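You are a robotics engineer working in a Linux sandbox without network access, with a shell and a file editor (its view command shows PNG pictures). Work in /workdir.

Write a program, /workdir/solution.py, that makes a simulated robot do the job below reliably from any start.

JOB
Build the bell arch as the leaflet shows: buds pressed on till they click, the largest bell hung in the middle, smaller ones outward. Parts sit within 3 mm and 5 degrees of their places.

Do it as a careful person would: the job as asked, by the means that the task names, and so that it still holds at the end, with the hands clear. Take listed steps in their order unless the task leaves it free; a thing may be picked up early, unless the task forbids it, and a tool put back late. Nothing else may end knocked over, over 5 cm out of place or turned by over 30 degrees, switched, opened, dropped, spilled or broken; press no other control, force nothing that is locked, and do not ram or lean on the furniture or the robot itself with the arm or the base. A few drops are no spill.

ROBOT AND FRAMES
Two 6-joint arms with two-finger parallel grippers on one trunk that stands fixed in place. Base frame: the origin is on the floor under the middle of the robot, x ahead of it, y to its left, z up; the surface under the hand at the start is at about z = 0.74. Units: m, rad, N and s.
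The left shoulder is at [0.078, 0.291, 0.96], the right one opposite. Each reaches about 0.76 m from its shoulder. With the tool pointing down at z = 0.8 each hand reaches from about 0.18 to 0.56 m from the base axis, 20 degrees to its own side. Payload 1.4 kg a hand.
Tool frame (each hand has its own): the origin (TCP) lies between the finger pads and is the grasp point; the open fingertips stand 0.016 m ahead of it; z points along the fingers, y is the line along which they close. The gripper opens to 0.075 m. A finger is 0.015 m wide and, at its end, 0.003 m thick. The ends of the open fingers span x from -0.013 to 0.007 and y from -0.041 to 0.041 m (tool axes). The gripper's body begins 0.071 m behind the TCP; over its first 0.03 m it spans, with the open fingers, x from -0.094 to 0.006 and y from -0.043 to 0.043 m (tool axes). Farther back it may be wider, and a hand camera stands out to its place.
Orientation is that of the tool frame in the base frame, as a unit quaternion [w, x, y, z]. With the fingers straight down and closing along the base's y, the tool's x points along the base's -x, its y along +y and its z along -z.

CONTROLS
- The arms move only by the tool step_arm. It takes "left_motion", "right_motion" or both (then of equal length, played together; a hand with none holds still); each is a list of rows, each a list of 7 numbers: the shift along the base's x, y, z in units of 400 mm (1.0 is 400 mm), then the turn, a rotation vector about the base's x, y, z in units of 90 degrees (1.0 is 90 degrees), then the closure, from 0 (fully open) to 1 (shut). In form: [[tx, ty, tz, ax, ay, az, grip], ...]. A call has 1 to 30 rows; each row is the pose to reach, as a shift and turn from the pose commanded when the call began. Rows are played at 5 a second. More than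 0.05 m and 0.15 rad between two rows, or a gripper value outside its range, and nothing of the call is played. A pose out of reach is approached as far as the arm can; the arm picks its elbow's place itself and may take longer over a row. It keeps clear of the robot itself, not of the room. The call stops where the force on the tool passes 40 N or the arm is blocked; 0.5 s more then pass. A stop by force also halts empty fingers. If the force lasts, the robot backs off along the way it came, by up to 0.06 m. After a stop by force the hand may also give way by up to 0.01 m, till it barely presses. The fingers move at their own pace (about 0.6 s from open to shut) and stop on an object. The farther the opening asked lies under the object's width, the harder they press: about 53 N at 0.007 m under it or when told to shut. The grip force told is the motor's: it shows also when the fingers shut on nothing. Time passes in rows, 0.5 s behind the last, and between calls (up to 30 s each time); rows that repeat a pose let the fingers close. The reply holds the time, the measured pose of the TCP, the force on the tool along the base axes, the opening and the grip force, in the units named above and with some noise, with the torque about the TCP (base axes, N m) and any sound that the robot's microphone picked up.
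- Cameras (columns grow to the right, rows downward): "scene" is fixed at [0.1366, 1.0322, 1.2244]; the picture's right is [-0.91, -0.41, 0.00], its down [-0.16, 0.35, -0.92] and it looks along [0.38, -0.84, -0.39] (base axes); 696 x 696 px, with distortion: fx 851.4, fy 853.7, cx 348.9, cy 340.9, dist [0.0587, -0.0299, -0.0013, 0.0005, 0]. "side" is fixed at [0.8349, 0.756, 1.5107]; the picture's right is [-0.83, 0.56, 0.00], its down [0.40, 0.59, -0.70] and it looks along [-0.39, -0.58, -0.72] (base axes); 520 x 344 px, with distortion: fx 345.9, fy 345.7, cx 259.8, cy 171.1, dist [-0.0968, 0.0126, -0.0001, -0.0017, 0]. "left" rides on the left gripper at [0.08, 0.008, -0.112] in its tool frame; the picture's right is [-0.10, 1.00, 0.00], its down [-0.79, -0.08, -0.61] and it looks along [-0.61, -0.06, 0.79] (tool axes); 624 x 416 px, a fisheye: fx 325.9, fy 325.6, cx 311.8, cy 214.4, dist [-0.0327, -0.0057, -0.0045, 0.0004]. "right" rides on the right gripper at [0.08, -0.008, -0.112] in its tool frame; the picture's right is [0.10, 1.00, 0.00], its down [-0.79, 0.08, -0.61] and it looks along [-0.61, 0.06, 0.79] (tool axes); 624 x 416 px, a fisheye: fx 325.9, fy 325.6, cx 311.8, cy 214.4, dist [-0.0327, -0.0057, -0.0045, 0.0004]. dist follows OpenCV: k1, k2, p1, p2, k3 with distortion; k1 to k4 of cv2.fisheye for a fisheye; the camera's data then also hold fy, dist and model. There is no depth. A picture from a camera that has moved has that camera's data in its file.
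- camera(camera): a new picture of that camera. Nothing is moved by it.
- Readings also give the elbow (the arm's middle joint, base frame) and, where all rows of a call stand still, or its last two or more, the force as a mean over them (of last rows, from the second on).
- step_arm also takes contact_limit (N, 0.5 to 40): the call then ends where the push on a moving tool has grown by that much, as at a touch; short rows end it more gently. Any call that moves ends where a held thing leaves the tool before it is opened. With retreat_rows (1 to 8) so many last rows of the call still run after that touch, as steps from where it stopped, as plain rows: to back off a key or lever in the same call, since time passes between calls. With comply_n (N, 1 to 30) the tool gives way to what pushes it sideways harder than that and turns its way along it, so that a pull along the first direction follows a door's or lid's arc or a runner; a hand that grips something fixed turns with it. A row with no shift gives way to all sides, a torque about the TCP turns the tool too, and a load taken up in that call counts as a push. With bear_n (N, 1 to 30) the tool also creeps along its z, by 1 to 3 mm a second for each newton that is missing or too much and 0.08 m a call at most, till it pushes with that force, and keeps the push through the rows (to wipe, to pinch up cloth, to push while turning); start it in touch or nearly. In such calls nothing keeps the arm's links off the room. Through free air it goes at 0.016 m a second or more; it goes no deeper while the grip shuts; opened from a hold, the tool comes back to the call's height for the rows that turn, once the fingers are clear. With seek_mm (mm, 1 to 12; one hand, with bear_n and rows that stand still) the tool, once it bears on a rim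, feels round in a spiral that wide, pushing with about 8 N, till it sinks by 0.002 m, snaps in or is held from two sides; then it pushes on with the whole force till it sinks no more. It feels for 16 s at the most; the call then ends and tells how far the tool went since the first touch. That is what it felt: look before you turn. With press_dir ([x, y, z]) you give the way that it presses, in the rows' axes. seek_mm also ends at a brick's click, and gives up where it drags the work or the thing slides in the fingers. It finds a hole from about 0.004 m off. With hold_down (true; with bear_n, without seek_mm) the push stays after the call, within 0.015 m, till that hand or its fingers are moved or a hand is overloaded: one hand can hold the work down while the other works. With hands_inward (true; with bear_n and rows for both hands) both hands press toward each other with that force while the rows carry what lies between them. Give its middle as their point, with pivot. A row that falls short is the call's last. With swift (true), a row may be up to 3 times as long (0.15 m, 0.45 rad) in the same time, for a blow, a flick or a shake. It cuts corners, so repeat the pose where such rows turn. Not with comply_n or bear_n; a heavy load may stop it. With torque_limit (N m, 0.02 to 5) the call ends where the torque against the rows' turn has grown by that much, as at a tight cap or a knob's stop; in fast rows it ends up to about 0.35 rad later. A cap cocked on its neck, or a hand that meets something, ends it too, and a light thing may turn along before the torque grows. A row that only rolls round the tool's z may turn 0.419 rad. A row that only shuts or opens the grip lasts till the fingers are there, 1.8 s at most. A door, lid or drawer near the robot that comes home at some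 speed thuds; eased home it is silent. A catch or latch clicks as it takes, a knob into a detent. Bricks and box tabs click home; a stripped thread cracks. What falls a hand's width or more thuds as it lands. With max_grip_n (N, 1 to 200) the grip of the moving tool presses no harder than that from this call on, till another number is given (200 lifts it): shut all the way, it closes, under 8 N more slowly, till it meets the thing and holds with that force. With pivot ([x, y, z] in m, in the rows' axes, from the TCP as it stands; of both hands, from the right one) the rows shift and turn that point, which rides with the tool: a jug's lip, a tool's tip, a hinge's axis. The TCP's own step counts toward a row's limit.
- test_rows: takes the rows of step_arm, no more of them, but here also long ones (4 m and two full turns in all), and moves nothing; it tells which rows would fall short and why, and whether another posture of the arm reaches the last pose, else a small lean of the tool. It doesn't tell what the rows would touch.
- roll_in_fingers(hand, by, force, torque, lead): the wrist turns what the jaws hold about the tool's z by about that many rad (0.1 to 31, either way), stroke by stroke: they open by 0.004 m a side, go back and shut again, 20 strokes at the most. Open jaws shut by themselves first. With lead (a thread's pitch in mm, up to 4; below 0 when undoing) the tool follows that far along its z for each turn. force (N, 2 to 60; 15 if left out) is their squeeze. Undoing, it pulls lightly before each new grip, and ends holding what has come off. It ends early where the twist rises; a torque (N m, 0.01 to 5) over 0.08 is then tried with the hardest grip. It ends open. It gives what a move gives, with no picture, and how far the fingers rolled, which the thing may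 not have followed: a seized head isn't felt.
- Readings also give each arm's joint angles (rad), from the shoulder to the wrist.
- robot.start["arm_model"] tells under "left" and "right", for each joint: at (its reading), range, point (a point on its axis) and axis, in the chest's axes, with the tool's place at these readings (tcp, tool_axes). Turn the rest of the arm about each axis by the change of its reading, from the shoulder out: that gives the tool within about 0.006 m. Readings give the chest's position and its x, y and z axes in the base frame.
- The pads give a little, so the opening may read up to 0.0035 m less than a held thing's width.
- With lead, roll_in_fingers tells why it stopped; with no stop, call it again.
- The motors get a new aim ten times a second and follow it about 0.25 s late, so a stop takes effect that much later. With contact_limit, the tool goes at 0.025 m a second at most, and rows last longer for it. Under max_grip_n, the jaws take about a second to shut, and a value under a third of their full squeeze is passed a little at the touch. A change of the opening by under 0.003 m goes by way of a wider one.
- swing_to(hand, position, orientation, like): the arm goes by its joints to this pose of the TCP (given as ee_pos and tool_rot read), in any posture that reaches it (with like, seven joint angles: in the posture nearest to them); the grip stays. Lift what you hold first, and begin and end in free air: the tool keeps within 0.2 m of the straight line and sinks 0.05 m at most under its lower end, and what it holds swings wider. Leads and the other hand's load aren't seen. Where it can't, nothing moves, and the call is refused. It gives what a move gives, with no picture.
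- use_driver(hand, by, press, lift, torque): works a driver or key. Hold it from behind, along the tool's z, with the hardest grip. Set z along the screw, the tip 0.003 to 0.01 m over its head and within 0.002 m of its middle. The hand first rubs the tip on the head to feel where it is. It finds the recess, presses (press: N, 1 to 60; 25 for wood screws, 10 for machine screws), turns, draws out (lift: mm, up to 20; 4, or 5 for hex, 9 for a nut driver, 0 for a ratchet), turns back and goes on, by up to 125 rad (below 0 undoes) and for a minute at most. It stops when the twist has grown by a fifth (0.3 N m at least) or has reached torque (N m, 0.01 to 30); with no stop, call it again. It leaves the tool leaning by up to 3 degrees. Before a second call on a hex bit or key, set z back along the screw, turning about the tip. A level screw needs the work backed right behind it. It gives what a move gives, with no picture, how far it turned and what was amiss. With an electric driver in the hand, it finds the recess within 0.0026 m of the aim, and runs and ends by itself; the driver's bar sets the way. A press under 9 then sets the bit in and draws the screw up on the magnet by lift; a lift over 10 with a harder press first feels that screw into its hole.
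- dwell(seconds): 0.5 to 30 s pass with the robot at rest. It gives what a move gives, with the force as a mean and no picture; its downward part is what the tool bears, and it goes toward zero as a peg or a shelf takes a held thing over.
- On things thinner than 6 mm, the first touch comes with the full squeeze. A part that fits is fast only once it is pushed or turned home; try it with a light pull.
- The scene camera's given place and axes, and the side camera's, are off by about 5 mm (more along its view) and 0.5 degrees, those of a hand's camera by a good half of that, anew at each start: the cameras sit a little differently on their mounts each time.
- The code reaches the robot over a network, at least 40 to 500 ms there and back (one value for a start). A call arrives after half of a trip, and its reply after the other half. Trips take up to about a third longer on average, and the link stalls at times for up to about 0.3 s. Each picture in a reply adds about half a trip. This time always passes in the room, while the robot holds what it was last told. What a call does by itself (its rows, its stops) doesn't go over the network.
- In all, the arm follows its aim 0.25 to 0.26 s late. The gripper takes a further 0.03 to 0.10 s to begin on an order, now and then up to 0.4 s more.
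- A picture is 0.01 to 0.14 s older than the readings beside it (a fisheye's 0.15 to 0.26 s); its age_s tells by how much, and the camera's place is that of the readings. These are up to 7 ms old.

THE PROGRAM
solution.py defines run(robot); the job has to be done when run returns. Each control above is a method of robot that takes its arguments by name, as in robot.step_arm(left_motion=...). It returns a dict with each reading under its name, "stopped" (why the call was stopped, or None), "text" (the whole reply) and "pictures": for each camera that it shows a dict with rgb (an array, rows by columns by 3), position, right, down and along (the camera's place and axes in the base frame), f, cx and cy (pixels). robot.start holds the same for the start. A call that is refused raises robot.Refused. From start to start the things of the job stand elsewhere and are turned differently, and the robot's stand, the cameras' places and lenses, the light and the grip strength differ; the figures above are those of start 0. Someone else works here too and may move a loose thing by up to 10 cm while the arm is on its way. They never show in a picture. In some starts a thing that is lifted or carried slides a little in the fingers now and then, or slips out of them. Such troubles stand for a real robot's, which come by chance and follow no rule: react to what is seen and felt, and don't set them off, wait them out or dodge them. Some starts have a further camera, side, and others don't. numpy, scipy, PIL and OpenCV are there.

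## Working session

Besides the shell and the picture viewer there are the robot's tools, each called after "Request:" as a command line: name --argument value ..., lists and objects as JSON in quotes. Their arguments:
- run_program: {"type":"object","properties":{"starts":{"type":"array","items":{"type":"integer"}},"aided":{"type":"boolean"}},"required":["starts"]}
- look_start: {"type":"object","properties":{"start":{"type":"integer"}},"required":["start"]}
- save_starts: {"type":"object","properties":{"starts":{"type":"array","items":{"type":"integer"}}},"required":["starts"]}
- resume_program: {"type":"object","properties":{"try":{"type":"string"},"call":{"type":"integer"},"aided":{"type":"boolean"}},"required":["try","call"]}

Start 0 reads:
clock: 0.0
left_ee_pos: [0.2895, 0.1655, 0.9829]
left_tool_rot: [-0.002, 0.003, 1.0, -0.008]
left_ft_force: [-0.6, 0.1, 0.3]
left_torque: [0.0, 0.03, -0.02]
left_gripper_width: 0.075
left_gripper_force: 0.1
left_joint angles: [0.449, 0.12, 0.0, 1.686, 1.33, 1.555, 0.442]
left_elbow: [0.1071, 0.2768, 1.222]
right_ee_pos: [0.3148, -0.1019, 0.9845]
right_tool_rot: [-0.004, -0.009, 1.0, 0.007]
right_ft_force: [-1.0, -0.3, 0.7]
right_torque: [0.02, -0.01, 0.01]
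right_gripper_width: 0.075
right_gripper_force: 0.1
right_joint angles: [0.579, 0.333, 0.0, 1.417, 1.388, 1.555, 0.562]
right_elbow: [0.1491, -0.2421, 1.209]
chest position: [-0.0001, 0.0, 0.9601]
chest axes: [[1.0, 0.0, 0.0], [0.0, 1.0, 0.0], [0.0, 0.0, 1.0]]
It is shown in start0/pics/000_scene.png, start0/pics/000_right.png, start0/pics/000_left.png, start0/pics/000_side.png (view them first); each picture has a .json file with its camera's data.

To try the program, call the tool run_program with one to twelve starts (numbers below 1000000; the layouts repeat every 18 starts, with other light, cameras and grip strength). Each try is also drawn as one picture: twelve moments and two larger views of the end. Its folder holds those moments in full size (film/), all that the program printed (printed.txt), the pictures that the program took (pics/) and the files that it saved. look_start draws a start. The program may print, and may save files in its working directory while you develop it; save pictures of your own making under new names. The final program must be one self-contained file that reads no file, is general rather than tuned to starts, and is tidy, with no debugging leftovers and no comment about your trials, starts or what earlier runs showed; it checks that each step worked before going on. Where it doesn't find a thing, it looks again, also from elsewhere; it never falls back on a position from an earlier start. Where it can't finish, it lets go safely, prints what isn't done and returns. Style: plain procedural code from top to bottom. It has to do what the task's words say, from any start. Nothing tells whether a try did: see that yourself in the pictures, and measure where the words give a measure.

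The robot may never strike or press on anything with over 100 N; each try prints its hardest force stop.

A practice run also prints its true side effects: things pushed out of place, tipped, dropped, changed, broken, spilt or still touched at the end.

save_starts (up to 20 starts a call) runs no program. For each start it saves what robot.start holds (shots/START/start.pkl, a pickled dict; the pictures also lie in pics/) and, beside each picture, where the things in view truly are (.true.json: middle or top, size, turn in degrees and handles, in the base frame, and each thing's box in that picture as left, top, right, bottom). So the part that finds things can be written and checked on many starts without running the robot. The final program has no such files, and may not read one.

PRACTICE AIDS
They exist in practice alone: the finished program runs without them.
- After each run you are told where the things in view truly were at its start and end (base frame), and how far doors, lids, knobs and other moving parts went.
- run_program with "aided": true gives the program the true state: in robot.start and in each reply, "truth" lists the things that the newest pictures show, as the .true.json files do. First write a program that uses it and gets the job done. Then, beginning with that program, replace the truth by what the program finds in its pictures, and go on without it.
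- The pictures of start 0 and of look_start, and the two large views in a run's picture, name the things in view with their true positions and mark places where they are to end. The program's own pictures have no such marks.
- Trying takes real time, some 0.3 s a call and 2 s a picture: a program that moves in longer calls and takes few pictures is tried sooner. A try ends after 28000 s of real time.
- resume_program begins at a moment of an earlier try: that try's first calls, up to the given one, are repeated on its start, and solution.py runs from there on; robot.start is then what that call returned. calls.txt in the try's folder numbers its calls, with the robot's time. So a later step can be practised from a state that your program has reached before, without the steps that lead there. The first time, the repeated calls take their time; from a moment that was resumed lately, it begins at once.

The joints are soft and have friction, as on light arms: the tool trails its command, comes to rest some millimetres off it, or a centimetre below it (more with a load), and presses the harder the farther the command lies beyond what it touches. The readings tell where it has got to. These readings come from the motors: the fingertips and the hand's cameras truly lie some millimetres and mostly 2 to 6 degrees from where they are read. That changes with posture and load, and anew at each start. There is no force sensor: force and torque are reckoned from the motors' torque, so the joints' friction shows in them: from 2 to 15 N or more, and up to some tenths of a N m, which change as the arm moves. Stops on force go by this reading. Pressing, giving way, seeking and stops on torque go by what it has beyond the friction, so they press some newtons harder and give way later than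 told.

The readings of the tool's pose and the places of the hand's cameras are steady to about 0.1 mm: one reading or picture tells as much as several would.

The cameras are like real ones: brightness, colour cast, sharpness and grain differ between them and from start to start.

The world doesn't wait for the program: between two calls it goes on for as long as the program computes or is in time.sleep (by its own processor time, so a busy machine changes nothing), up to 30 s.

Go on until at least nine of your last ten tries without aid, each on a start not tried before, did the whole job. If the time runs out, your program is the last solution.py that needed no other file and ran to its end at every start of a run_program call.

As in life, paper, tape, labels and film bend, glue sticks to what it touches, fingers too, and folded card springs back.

```bash
cd /workdir && ls -laR . | head -50 && nproc && free -g && python3 -c "import cv2, scipy, numpy; print(cv2.__version__, scipy.__version__, numpy.__version__)"; python3 --version; pip list 2>/dev/null
```

```text
.:
total 16
drwxr-xr-x  4 agent agent 4096 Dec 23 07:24 .
drwxr-xr-x 22 root  root  4096 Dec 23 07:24 ..
drwxr-xr-x  2 agent agent 4096 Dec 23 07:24 pics
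drwxr-xr-x  3 agent agent 4096 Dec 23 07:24 start0

./pics:
total 8
drwxr-xr-x 2 agent agent 4096 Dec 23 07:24 .
drwxr-xr-x 4 agent agent 4096 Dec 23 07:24 ..

./start0:
total 12
drwxr-xr-x 3 agent agent 4096 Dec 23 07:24 .
drwxr-xr-x 4 agent agent 4096 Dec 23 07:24 ..
drwxr-xr-x 2 agent agent 4096 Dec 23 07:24 pics

./start0/pics:
total 1804
drwxr-xr-x 2 agent agent   4096 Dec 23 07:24 .
drwxr-xr-x 3 agent agent   4096 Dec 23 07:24 ..
-rw-r--r-- 1 agent agent    276 Jan  1  1970 000_left.json
-rw-r--r-- 1 agent agent 400506 Jan  1  1970 000_left.png
-rw-r--r-- 1 agent agent    274 Jan  1  1970 000_right.json
-rw-r--r-- 1 agent agent 396931 Jan  1  1970 000_right.png
-rw-r--r-- 1 agent agent    278 Jan  1  1970 000_scene.json
-rw-r--r-- 1 agent agent 717245 Jan  1  1970 000_scene.png
-rw-r--r-- 1 agent agent    276 Jan  1  1970 000_side.json
-rw-r--r-- 1 agent agent 301907 Jan  1  1970 000_side.png
2
               total        used        free      shared  buff/cache   available
Mem:               3           0           3           0           0           3
Swap:              0           0           0
4.12.0 1.16.1 2.3.5
Python 3.13.15
```

View /workdir/start0/pics/000_scene.png

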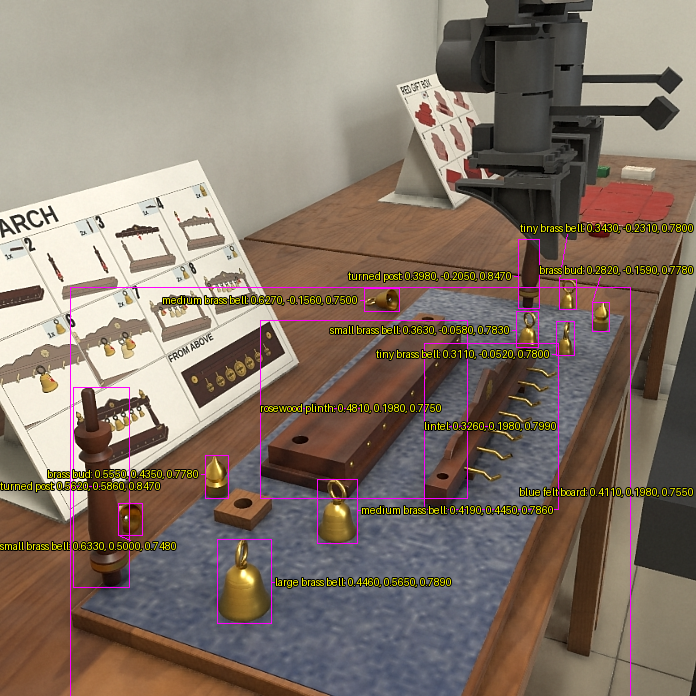

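View /workdir/start0/pics/000_right.png

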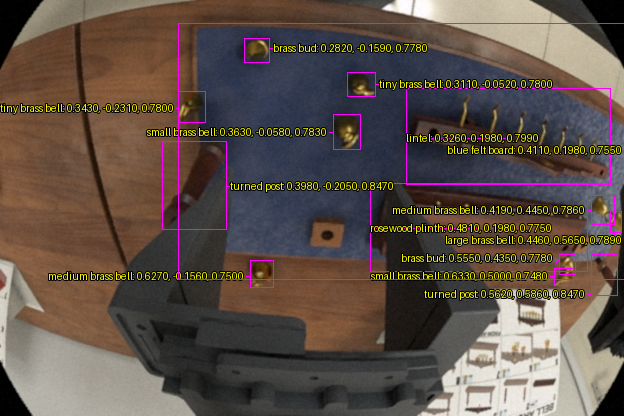

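View /workdir/start0/pics/000_left.png

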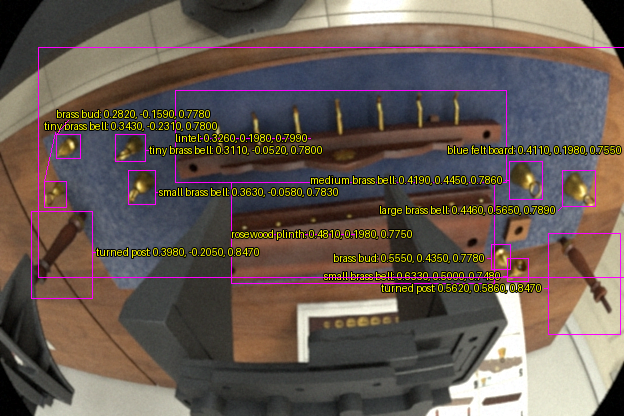

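View /workdir/start0/pics/000_side.png

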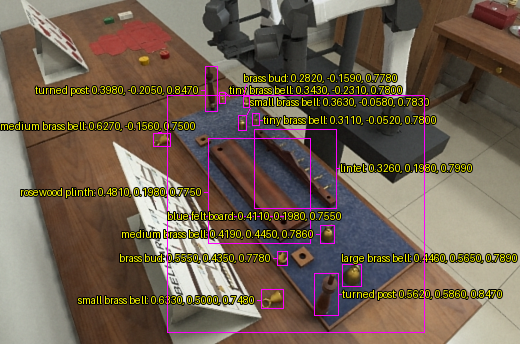

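Request:
save_starts --starts '[0,1,2,3,4,5,6,7,8,9,10,11,12,13,14,15,16,17]'

```text
shots/0: start.pkl, pics/000_scene.true.json, pics/000_right.true.json, pics/000_left.true.json, pics/000_side.true.json
shots/1: start.pkl, pics/000_scene.true.json, pics/000_right.true.json, pics/000_left.true.json, pics/000_side.true.json
shots/2: start.pkl, pics/000_scene.true.json, pics/000_right.true.json, pics/000_left.true.json, pics/000_side.true.json
shots/3: start.pkl, pics/000_scene.true.json, pics/000_right.true.json, pics/000_left.true.json, pics/000_side.true.json
shots/4: start.pkl, pics/000_scene.true.json, pics/000_right.true.json, pics/000_left.true.json, pics/000_side.true.json
shots/5: start.pkl, pics/000_scene.true.json, pics/000_right.true.json, pics/000_left.true.json, pics/000_side.true.json
shots/6: start.pkl, pics/000_scene.true.json, pics/000_right.true.json, pics/000_left.true.json, pics/000_side.true.json
shots/7: start.pkl, pics/000_scene.true.json, pics/000_right.true.json, pics/000_left.true.json, pics/000_side.true.json
shots/8: start.pkl, pics/000_scene.true.json, pics/000_right.true.json, pics/000_left.true.json, pics/000_side.true.json
shots/9: start.pkl, pics/000_scene.true.json, pics/000_right.true.json, pics/000_left.true.json, pics/000_side.true.json
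shots/10: start.pkl, pics/000_scene.true.json, pics/000_right.true.json, pics/000_left.true.json, pics/000_side.true.json
shots/11: start.pkl, pics/000_scene.true.json, pics/000_right.true.json, pics/000_left.true.json, pics/000_side.true.json
shots/12: start.pkl, pics/000_scene.true.json, pics/000_right.true.json, pics/000_left.true.json, pics/000_side.true.json
shots/13: start.pkl, pics/000_scene.true.json, pics/000_right.true.json, pics/000_left.true.json, pics/000_side.true.json
shots/14: start.pkl, pics/000_scene.true.json, pics/000_right.true.json, pics/000_left.true.json, pics/000_side.true.json
shots/15: start.pkl, pics/000_scene.true.json, pics/000_right.true.json, pics/000_left.true.json, pics/000_side.true.json
shots/16: start.pkl, pics/000_scene.true.json, pics/000_right.true.json, pics/000_left.true.json, pics/000_side.true.json
shots/17: start.pkl, pics/000_scene.true.json, pics/000_right.true.json, pics/000_left.true.json, pics/000_side.true.json
```

```bash
cd /workdir && cat start0/pics/*.json; ls -R shots | head -40
```

```text
{"position": [0.2104, 0.1745, 1.0933], "right": [0.1047, 0.9944, -0.0168], "down": [0.7891, -0.0727, 0.61], "along": [0.6053, -0.0771, -0.7922], "f": 325.9, "cx": 311.8, "cy": 214.4, "fy": 325.6, "dist": [-0.0327, -0.0057, -0.0045, 0.0004], "model": "fisheye", "age_s": 0.222}{"position": [0.2357, -0.1125, 1.0946], "right": [-0.115, 0.9932, 0.0135], "down": [0.7901, 0.0832, 0.6073], "along": [0.602, 0.0805, -0.7943], "f": 325.9, "cx": 311.8, "cy": 214.4, "fy": 325.6, "dist": [-0.0327, -0.0057, -0.0045, 0.0004], "model": "fisheye", "age_s": 0.19}{"position": [0.1366, 1.0322, 1.2244], "right": [-0.9115, -0.4114, 0.0], "down": [-0.1585, 0.3511, -0.9228], "along": [0.3796, -0.8411, -0.3853], "f": 851.4, "cx": 348.9, "cy": 340.9, "fy":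 853.7, "dist": [0.0587, -0.0299, -0.0013, 0.0005, 0], "model": "radial", "age_s": 0.032}{"position": [0.8349, 0.756, 1.5107], "right": [-0.8295, 0.5585, 0.0], "down": [0.4005, 0.5947, -0.6971], "along": [-0.3893, -0.5782, -0.717], "f": 345.9, "cx": 259.8, "cy": 171.1, "fy": 345.7, "dist": [-0.0968, 0.0126, -0.0001, -0.0017, 0], "model": "radial", "age_s": 0.025}shots:
0
1
10
11
12
13
14
15
16
17
2
3
4
5
6
7
8
9

shots/0:
pics
start.pkl

shots/0/pics:
000_left.json
000_left.png
000_left.true.json
000_right.json
000_right.png
000_right.true.json
000_scene.json
000_scene.png
000_scene.true.json
000_side.json
000_side.png
000_side.true.json

shots/1:
pics
```

```bash
cd /workdir && cat shots/0/pics/000_scene.true.json; echo; python3 -c "
import pickle
d=pickle.load(open('shots/0/start.pkl','rb'))
for k,v in d.items():
    if k=='pictures':
        for c,p in v.items(): print(c,{a:(b.shape if a=='rgb' else b) for a,b in p.items()})
    else: print(k,repr(v))
"
```

```text
{"time_s": 0.0, "things": [{"name": "rosewood plinth", "centre": [0.481, 0.198, 0.775], "size": [0.39, 0.1, 0.035], "yaw": -90.0, "tilt": 0, "foot_top_z": [0.758, 0.793], "box": [260, 320, 467, 498]}, {"name": "turned post", "centre": [0.562, 0.586, 0.847], "size": [0.03, 0.029, 0.179], "yaw": -155.0, "tilt": 0, "foot_top_z": [0.758, 0.937], "box": [73, 387, 129, 587]}, {"name": "turned post", "centre": [0.398, -0.205, 0.847], "size": [0.03, 0.029, 0.179], "yaw": -97.0, "tilt": 0, "foot_top_z": [0.758, 0.937], "box": [518, 239, 539, 308]}, {"name": "lintel", "centre": [0.326, 0.198, 0.799], "size": [0.37, 0.061, 0.064], "yaw": -90.0, "tilt": 0, "foot_top_z": [0.767, 0.831], "box": [424, 343, 558, 509]}, {"name": "tiny brass bell", "centre": [0.311, -0.052, 0.78], "size": [0.024, 0.024, 0.045], "yaw": -90.0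, "tilt": 0, "foot_top_z": [0.758, 0.803], "box": [556, 321, 574, 355]}, {"name": "small brass bell", "centre": [0.633, 0.5, 0.748], "size": [0.03, 0.03, 0.05], "yaw": -94.0, "tilt": 104, "foot_top_z": [0.725, 0.772], "box": [118, 503, 142, 535]}, {"name": "medium brass bell", "centre": [0.627, -0.156, 0.75], "size": [0.036, 0.036, 0.055], "yaw": 82.0, "tilt": 106, "foot_top_z": [0.721, 0.779], "box": [364, 288, 399, 311]}, {"name": "large brass bell", "centre": [0.446, 0.565, 0.789], "size": [0.043, 0.043, 0.061], "yaw": -78.0, "tilt": 0, "foot_top_z": [0.758, 0.819], "box": [217, 539, 271, 623]}, {"name": "medium brass bell", "centre": [0.419, 0.445, 0.786], "size": [0.036, 0.036, 0.055], "yaw": -21.0, "tilt": 0, "foot_top_z": [0.758, 0.813], "box": [317, 479, 357, 543]}, {"name": "small brass bell", "centre": [0.363, -0.058, 0.783], "size": [0.03, 0.03, 0.05], "yaw": 144.0, "tilt": 0, "foot_top_z": [0.758, 0.808], "box": [516, 311, 538, 347]}, {"name": "tiny brass bell", "centre": [0.343, -0.231, 0.78], "size": [0.024, 0.024, 0.045], "yaw": 163.0, "tilt": 0, "foot_top_z": [0.758, 0.803], "box": [559, 279, 576, 309]}, {"name": "brass bud", "centre": [0.555, 0.435, 0.778], "size": [0.022, 0.022, 0.041], "yaw": 67.0, "tilt": 0, "foot_top_z": [0.758, 0.799], "box": [205, 455, 228, 498]}, {"name": "brass bud", "centre": [0.282, -0.159, 0.778], "size": [0.022, 0.022, 0.041], "yaw": -107.0, "tilt": 0, "foot_top_z": [0.758, 0.799], "box": [592, 302, 609, 331]}, {"name": "blue felt board", "centre": [0.411, 0.198, 0.755], "size": [0.86, 0.32, 0.031], "yaw": -90.0, "tilt": 0, "foot_top_z": [0.74, 0.771], "box": [70, 287, 630, 698]}]}
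stopped None
text 'clock: 0.0\nleft_ee_pos: [0.2895, 0.1655, 0.9829]\nleft_tool_rot: [-0.002, 0.003, 1.0, -0.008]\nleft_ft_force: [-0.6, 0.1, 0.3]\nleft_torque: [0.0, 0.03, -0.02]\nleft_gripper_width: 0.075\nleft_gripper_force: 0.1\nleft_joint angles: [0.449, 0.12, 0.0, 1.686, 1.33, 1.555, 0.442]\nleft_elbow: [0.1071, 0.2768, 1.222]\nright_ee_pos: [0.3148, -0.1019, 0.9845]\nright_tool_rot: [-0.004, -0.009, 1.0, 0.007]\nright_ft_force: [-1.0, -0.3, 0.7]\nright_torque: [0.02, -0.01, 0.01]\nright_gripper_width: 0.075\nright_gripper_force: 0.1\nright_joint angles: [0.579, 0.333, 0.0, 1.417, 1.388, 1.555, 0.562]\nright_elbow: [0.1491, -0.2421, 1.209]\nchest position: [-0.0001, 0.0, 0.9601]\nchest axes: [[1.0, 0.0, 0.0], [0.0, 1.0, 0.0], [0.0, 0.0, 1.0]]'
clock 0.0
left_ee_pos [0.2895, 0.1655, 0.9829]
left_tool_rot [-0.002, 0.003, 1.0, -0.008]
left_ft_force [-0.6, 0.1, 0.3]
left_torque [0.0, 0.03, -0.02]
left_gripper_width 0.075
left_gripper_force 0.1
left_joint angles [0.449, 0.12, 0.0, 1.686, 1.33, 1.555, 0.442]
left_elbow [0.1071, 0.2768, 1.222]
right_ee_pos [0.3148, -0.1019, 0.9845]
right_tool_rot [-0.004, -0.009, 1.0, 0.007]
right_ft_force [-1.0, -0.3, 0.7]
right_torque [0.02, -0.01, 0.01]
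right_gripper_width 0.075
right_gripper_force 0.1
right_joint angles [0.579, 0.333, 0.0, 1.417, 1.388, 1.555, 0.562]
right_elbow [0.1491, -0.2421, 1.209]
chest position [-0.0001, 0.0, 0.9601]
chest axes [[1.0, 0.0, 0.0], [0.0, 1.0, 0.0], [0.0, 0.0, 1.0]]
scene {'position': array([0.1366, 1.0322, 1.2244]), 'right': array([-0.9115, -0.4114,  0.    ]), 'down': array([-0.1585,  0.3511, -0.9228]), 'along': array([ 0.3796, -0.8411, -0.3853]), 'f': 851.4, 'cx': 348.9, 'cy': 340.9, 'fy': 853.7, 'dist': array([ 0.0587, -0.0299, -0.0013,  0.0005,  0.    ]), 'model': 'radial', 'age_s': 0.032, 'rgb': (696, 696, 3)}
right {'position': array([ 0.2357, -0.1125,  1.0946]), 'right': array([-0.115 ,  0.9932,  0.0135]), 'down': array([0.7901, 0.0832, 0.6073]), 'along': array([ 0.602 ,  0.0805, -0.7943]), 'f': 325.9, 'cx': 311.8, 'cy': 214.4, 'fy': 325.6, 'dist': array([-0.0327, -0.0057, -0.0045,  0.0004]), 'model': 'fisheye', 'age_s': 0.19, 'rgb': (416, 624, 3)}
left {'position': array([0.2104, 0.1745, 1.0933]), 'right': array([ 0.1047,  0.9944, -0.0168]), 'down': array([ 0.7891, -0.0727,  0.61  ]), 'along': array([ 0.6053, -0.0771, -0.7922]), 'f': 325.9, 'cx': 311.8, 'cy': 214.4, 'fy': 325.6, 'dist': array([-0.0327, -0.0057, -0.0045,  0.0004]), 'model': 'fisheye', 'age_s': 0.222, 'rgb': (416, 624, 3)}
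side {'position': array([0.8349, 0.756 , 1.5107]), 'right': array([-0.8295,  0.5585,  0.    ]), 'down': array([ 0.4005,  0.5947, -0.6971]), 'along': array([-0.3893, -0.5782, -0.717 ]), 'f': 345.9, 'cx': 259.8, 'cy': 171.1, 'fy': 345.7, 'dist': array([-0.0968,  0.0126, -0.0001, -0.0017,  0.    ]), 'model': 'radial', 'age_s': 0.025, 'rgb': (344, 520, 3)}
arm_model {'left': {'at': [0.44942, 0.1206, 0.0, 1.68651, 1.33064, 1.55526, 0.44227], 'range': [[-2.58309, 3.01942], [-1.53589, 2.05949], [0.0, 0.0], [0.03491, 3.05433], [-1.53589, 1.53589], [0.03491, 3.10669], [-2.05949, 2.05949]], 'point': [[0.06, 0.3, -0.0409], [0.078, 0.2913, 0.0], [0.078, 0.2913, 0.0], [0.1066, 0.2775, 0.2621], [0.3338, 0.1679, 0.2631], [0.3696, 0.1506, 0.1892], [0.334, 0.1673, 0.1538]], 'axis': [[0.0, 0.0, -1.0], [0.4344, 0.9007, 0.0], [0.0, 0.0, 0.0], [0.4344, 0.9007, 0.0], [0.4344, 0.9007, 0.0], [0.9007, -0.4344, 0.0038], [0.0033, 0.0156, 0.9999]], 'slides': [False, False, False, False, False, False, False], 'tcp': [0.2895, 0.1655, 0.0229], 'tool_axes': [[-1.0, 0.0072, 0.0032], [0.0071, 0.9999, -0.0156], [-0.0033, -0.0156, -0.9999]]}, 'right': {'at': [0.58015, 0.33388, 0.0, 1.41791, 1.38771, 1.55579, 0.56217], 'range': [[-2.58309, 3.01942], [-1.53589, 2.05949], [0.0, 0.0], [0.03491, 3.05433], [-1.53589, 1.53589], [0.03491, 3.10669], [-2.05949, 2.05949]], 'point': [[0.06, -0.3, -0.0409], [0.0767, -0.289, 0.0], [0.0767, -0.289, 0.0], [0.1491, -0.2416, 0.2494], [0.3597, -0.1036, 0.2643], [0.3929, -0.0819, 0.1904], [0.3596, -0.103, 0.155]], 'axis': [[0.0, 0.0, 1.0], [-0.5481, 0.8364, 0.0], [0.0, 0.0, 0.0], [-0.5481, 0.8364, 0.0], [-0.5481, 0.8364, 0.0], [-0.8364, -0.5481, -0.0021], [-0.0064, 0.0137, -0.9999]], 'slides': [False, False, False, False, False, False, False], 'tcp': [0.3148, -0.102, 0.0243],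 'tool_axes': [[-0.9998, -0.018, 0.0062], [-0.0179, 0.9997, 0.0138], [-0.0064, 0.0137, -0.9999]]}}
```

View /workdir/shots/0/pics/000_scene.png

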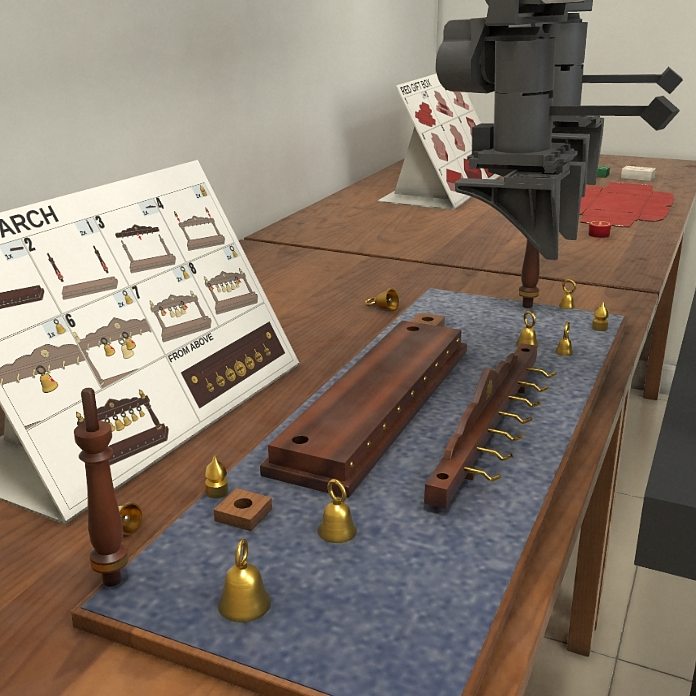

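```bash
cd /workdir && mkdir -p tmp && cat > tmp/sheet.py <<'E'
import cv2, numpy as np, json, glob, os
ims=[cv2.imread(f'shots/{i}/pics/000_scene.png') for i in range(18)]
print([im.shape for im in ims])
for k in range(3):
    rows=[]
    for r in range(2):
        rows.append(np.hstack([cv2.resize(ims[k*6+r*3+c],(640,640),interpolation=cv2.INTER_AREA) for c in range(3)]))
    cv2.imwrite(f'tmp/sheet{k}.png',np.vstack(rows))
im=ims[0][150:530,0:310]
cv2.imwrite('tmp/leaf.png',cv2.resize(im,None,fx=4,fy=4,interpolation=cv2.INTER_CUBIC))
for i in range(18):
    things={}
    for f in glob.glob(f'shots/{i}/pics/*.true.json'):
        for t in json.load(open(f))['things']:
            things[(t['name'],tuple(t['centre']))]=t
    print('---',i, json.load(open(f'shots/{i}/pics/000_scene.json'))['position'], [os.path.basename(p) for p in glob.glob(f'shots/{i}/pics/*.png')])
    for k in sorted(things):
        t=things[k]; print('  ',t['name'][:18].ljust(18),t['centre'],t['size'] if i<1 or t['name'] in('lintel','rosewood plinth','blue felt board','turned post') else '',t['yaw'],t['tilt'])
E
python3 tmp/sheet.py > tmp/layouts.txt; head -100 tmp/layouts.txt
```

```text
[(696, 696, 3), (696, 696, 3), (696, 696, 3), (696, 696, 3), (696, 696, 3), (696, 696, 3), (696, 696, 3), (696, 696, 3), (696, 696, 3), (696, 696, 3), (696, 696, 3), (696, 696, 3), (696, 696, 3), (696, 696, 3), (696, 696, 3), (696, 696, 3), (696, 696, 3), (696, 696, 3)]
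--- 0 [0.1366, 1.0322, 1.2244] ['000_scene.png', '000_left.png', '000_right.png', '000_side.png']
   blue felt board    [0.411, 0.198, 0.755] [0.86, 0.32, 0.031] -90.0 0
   brass bud          [0.282, -0.159, 0.778] [0.022, 0.022, 0.041] -107.0 0
   brass bud          [0.555, 0.435, 0.778] [0.022, 0.022, 0.041] 67.0 0
   large brass bell   [0.446, 0.565, 0.789] [0.043, 0.043, 0.061] -78.0 0
   lintel             [0.326, 0.198, 0.799] [0.37, 0.061, 0.064] -90.0 0
   medium brass bell  [0.419, 0.445, 0.786] [0.036, 0.036, 0.055] -21.0 0
   medium brass bell  [0.627, -0.156, 0.75] [0.036, 0.036, 0.055] 82.0 106
   rosewood plinth    [0.481, 0.198, 0.775] [0.39, 0.1, 0.035] -90.0 0
   small brass bell   [0.363, -0.058, 0.783] [0.03, 0.03, 0.05] 144.0 0
   small brass bell   [0.633, 0.5, 0.748] [0.03, 0.03, 0.05] -94.0 104
   tiny brass bell    [0.311, -0.052, 0.78] [0.024, 0.024, 0.045] -90.0 0
   tiny brass bell    [0.343, -0.231, 0.78] [0.024, 0.024, 0.045] 163.0 0
   turned post        [0.398, -0.205, 0.847] [0.03, 0.029, 0.179] -97.0 0
   turned post        [0.562, 0.586, 0.847] [0.03, 0.029, 0.179] -155.0 0
--- 1 [0.1723, -0.7521, 1.2075] ['000_scene.png', '000_left.png', '000_right.png', '000_side.png']
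   blue felt board    [0.376, 0.076, 0.755] [0.86, 0.32, 0.031] -87.0 0
   brass bud          [0.234, 0.307, 0.778]  89.0 0
   brass bud          [0.282, -0.324, 0.778]  61.0 0
   large brass bell   [0.577, 0.35, 0.752]  75.0 107
   lintel             [0.292, 0.039, 0.79] [0.37, 0.061, 0.064] 93.0 0
   medium brass bell  [0.264, 0.414, 0.786]  -101.0 0
   medium brass bell  [0.417, -0.296, 0.786]  168.0 0
   rosewood plinth    [0.446, 0.08, 0.775] [0.39, 0.1, 0.035] -87.0 0
   small brass bell   [0.346, 0.446, 0.783]  -150.0 0
   small brass bell   [0.592, -0.063, 0.748]  -98.0 106
   tiny brass bell    [0.301, -0.189, 0.78]  151.0 0
   tiny brass bell    [0.362, -0.299, 0.78]  160.0 0
   turned post        [0.428, 0.489, 0.847] [0.03, 0.029, 0.179] -4.0 0
   turned post        [0.525, -0.202, 0.847] [0.03, 0.029, 0.179] 152.0 0
--- 2 [-0.186, 1.045, 1.1662] ['000_scene.png', '000_left.png', '000_right.png', '000_side.png']
   blue felt board    [0.374, 0.21, 0.755] [0.86, 0.32, 0.031] -90.0 0
   brass bud          [0.426, 0.548, 0.778]  46.0 0
   brass bud          [0.568, -0.093, 0.75]  76.0 95
   large brass bell   [0.457, 0.701, 0.752]  -4.0 107
   lintel             [0.29, 0.209, 0.799] [0.37, 0.061, 0.064] -90.0 0
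   medium brass bell  [0.347, 0.562, 0.786]  -80.0 0
   medium brass bell  [0.492, -0.192, 0.786]  3.0 0
   rosewood plinth    [0.459, 0.2, 0.775] [0.39, 0.1, 0.035] 101.0 0
   small brass bell   [0.274, -0.012, 0.783]  115.0 0
   small brass bell   [0.286, 0.511, 0.783]  148.0 0
   tiny brass bell    [0.289, -0.066, 0.78]  -146.0 0
   tiny brass bell    [0.355, -0.21, 0.78]  -50.0 0
   turned post        [0.432, -0.178, 0.847] [0.03, 0.029, 0.179] 116.0 0
   turned post        [0.526, 0.557, 0.847] [0.03, 0.029, 0.179] 60.0 0
--- 3 [0.3761, -0.8924, 1.1602] ['000_scene.png', '000_left.png', '000_right.png', '000_side.png']
   bell arch leaflet  [0.67, 0.253, 0.873]  -74.0 0
   blue felt board    [0.313, 0.06, 0.755] [0.86, 0.32, 0.031] -91.0 0
   brass bud          [0.271, 0.391, 0.778]  93.0 0
   brass bud          [0.481, -0.263, 0.76]  -128.0 0
   large brass bell   [0.37, 0.515, 0.777]  -119.0 36
   lintel             [0.229, 0.062, 0.799] [0.37, 0.061, 0.064] -91.0 0
   medium brass bell  [0.205, 0.353, 0.786]  -48.0 0
   medium brass bell  [0.339, -0.332, 0.786]  92.0 0
   rosewood plinth    [0.383, 0.059, 0.775] [0.39, 0.1, 0.035] -91.0 0
   small brass bell   [0.324, -0.184, 0.783]  37.0 0
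   small brass bell   [0.463, 0.469, 0.783]  -12.0 0
   tiny brass bell    [0.185, -0.188, 0.78]  -114.0 0
   tiny brass bell    [0.273, -0.42, 0.747]  -51.0 102
   turned post        [0.298, -0.05, 0.847] [0.03, 0.029, 0.179] 146.0 0
   turned post        [0.532, 0.236, 0.755] [0.03, 0.029, 0.179] 27.0 90
--- 4 [0.3928, -0.6914, 1.1566] ['000_scene.png', '000_left.png', '000_right.png', '000_side.png']
   blue felt board    [0.383, 0.211, 0.755] [0.86, 0.32, 0.031] -91.0 0
   brass bud          [0.318, -0.182, 0.778]  101.0 0
   brass bud          [0.381, 0.373, 0.778]  -79.0 0
   large brass bell   [0.456, 0.609, 0.789]  111.0 0
   lintel             [0.298, 0.241, 0.79] [0.37, 0.061, 0.064] 94.0 0
   medium brass bell  [0.385, 0.607, 0.786]  63.0 0
   medium brass bell  [0.423, -0.172, 0.786]  30.0 0
   rosewood plinth    [0.453, 0.21, 0.775] [0.39, 0.1, 0.035] -91.0 0
   small brass bell   [0.322, -0.004, 0.783]  -179.0 0
   small brass bell   [0.523, 0.533, 0.783]  -98.0 0
   tiny brass bell    [0.279, -0.037, 0.78]  -91.0 0
   tiny brass bell    [0.399, -0.108, 0.78]  -40.0 0
   turned post        [0.429, 0.545, 0.847] [0.03, 0.029, 0.179] 162.0 0
   turned post        [0.49, -0.182, 0.847] [0.03, 0.029, 0.179] 98.0 0
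--- 5 [-0.2314, -1.381, 1.3294] ['000_scene.png', '000_left.png', '000_right.png', '000_side.png']
   blue felt board    [0.477, 0.086, 0.755] [0.86, 0.32, 0.031] -90.0 0
   brass bud          [0.524, 0.369, 0.778]  -36.0 0
   brass bud          [0.525, -0.188, 0.778]  112.0 0
   large brass bell   [0.431, 0.486, 0.789]  157.0 0
   lintel             [0.396, 0.136, 0.79] [0.37, 0.061, 0.064] 87.0 0
   medium brass bell  [0.342, 0.39, 0.786]  34.0 0
   medium brass bell  [0.618, -0.299, 0.786]  -2.0 0
   rosewood plinth    [0.547, 0.086, 0.775] [0.39, 0.1, 0.035] -90.0 0
   small brass bell   [0.631, -0.032, 0.783]  -33.0 0
   small brass bell   [0.635, 0.383, 0.783]  -166.0 0
   tiny brass bell    [0.376, -0.164, 0.78]  -90.0 0
   tiny brass bell    [0.439, -0.267, 0.78]  -114.0 0
   turned post        [0.4, -0.321, 0.847] [0.03, 0.029, 0.179] 96.0 0
   turned post        [0.473, 0.354, 0.847] [0.03, 0.029, 0.179] -161.0 0
--- 6 [-0.023, 1.3485, 1.1943] ['000_scene.png', '000_left.png', '000_right.png', '000_side.png']
   blue felt board    [0.409, 0.092, 0.755] [0.86, 0.32, 0.031] -91.0 0
   brass bud          [0.383, 0.557, 0.75]  -5.0 95
   brass bud          [0.408, -0.33, 0.778]  -107.0 0
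   large brass bell   [0.494, 0.583, 0.752]  175.0 107
   lintel             [0.324, 0.093, 0.799] [0.37, 0.061, 0.064] -91.0 0
   medium brass bell  [0.384, 0.38, 0.786]  99.0 0
   medium brass bell  [0.399, -0.162, 0.786]  55.0 0
```

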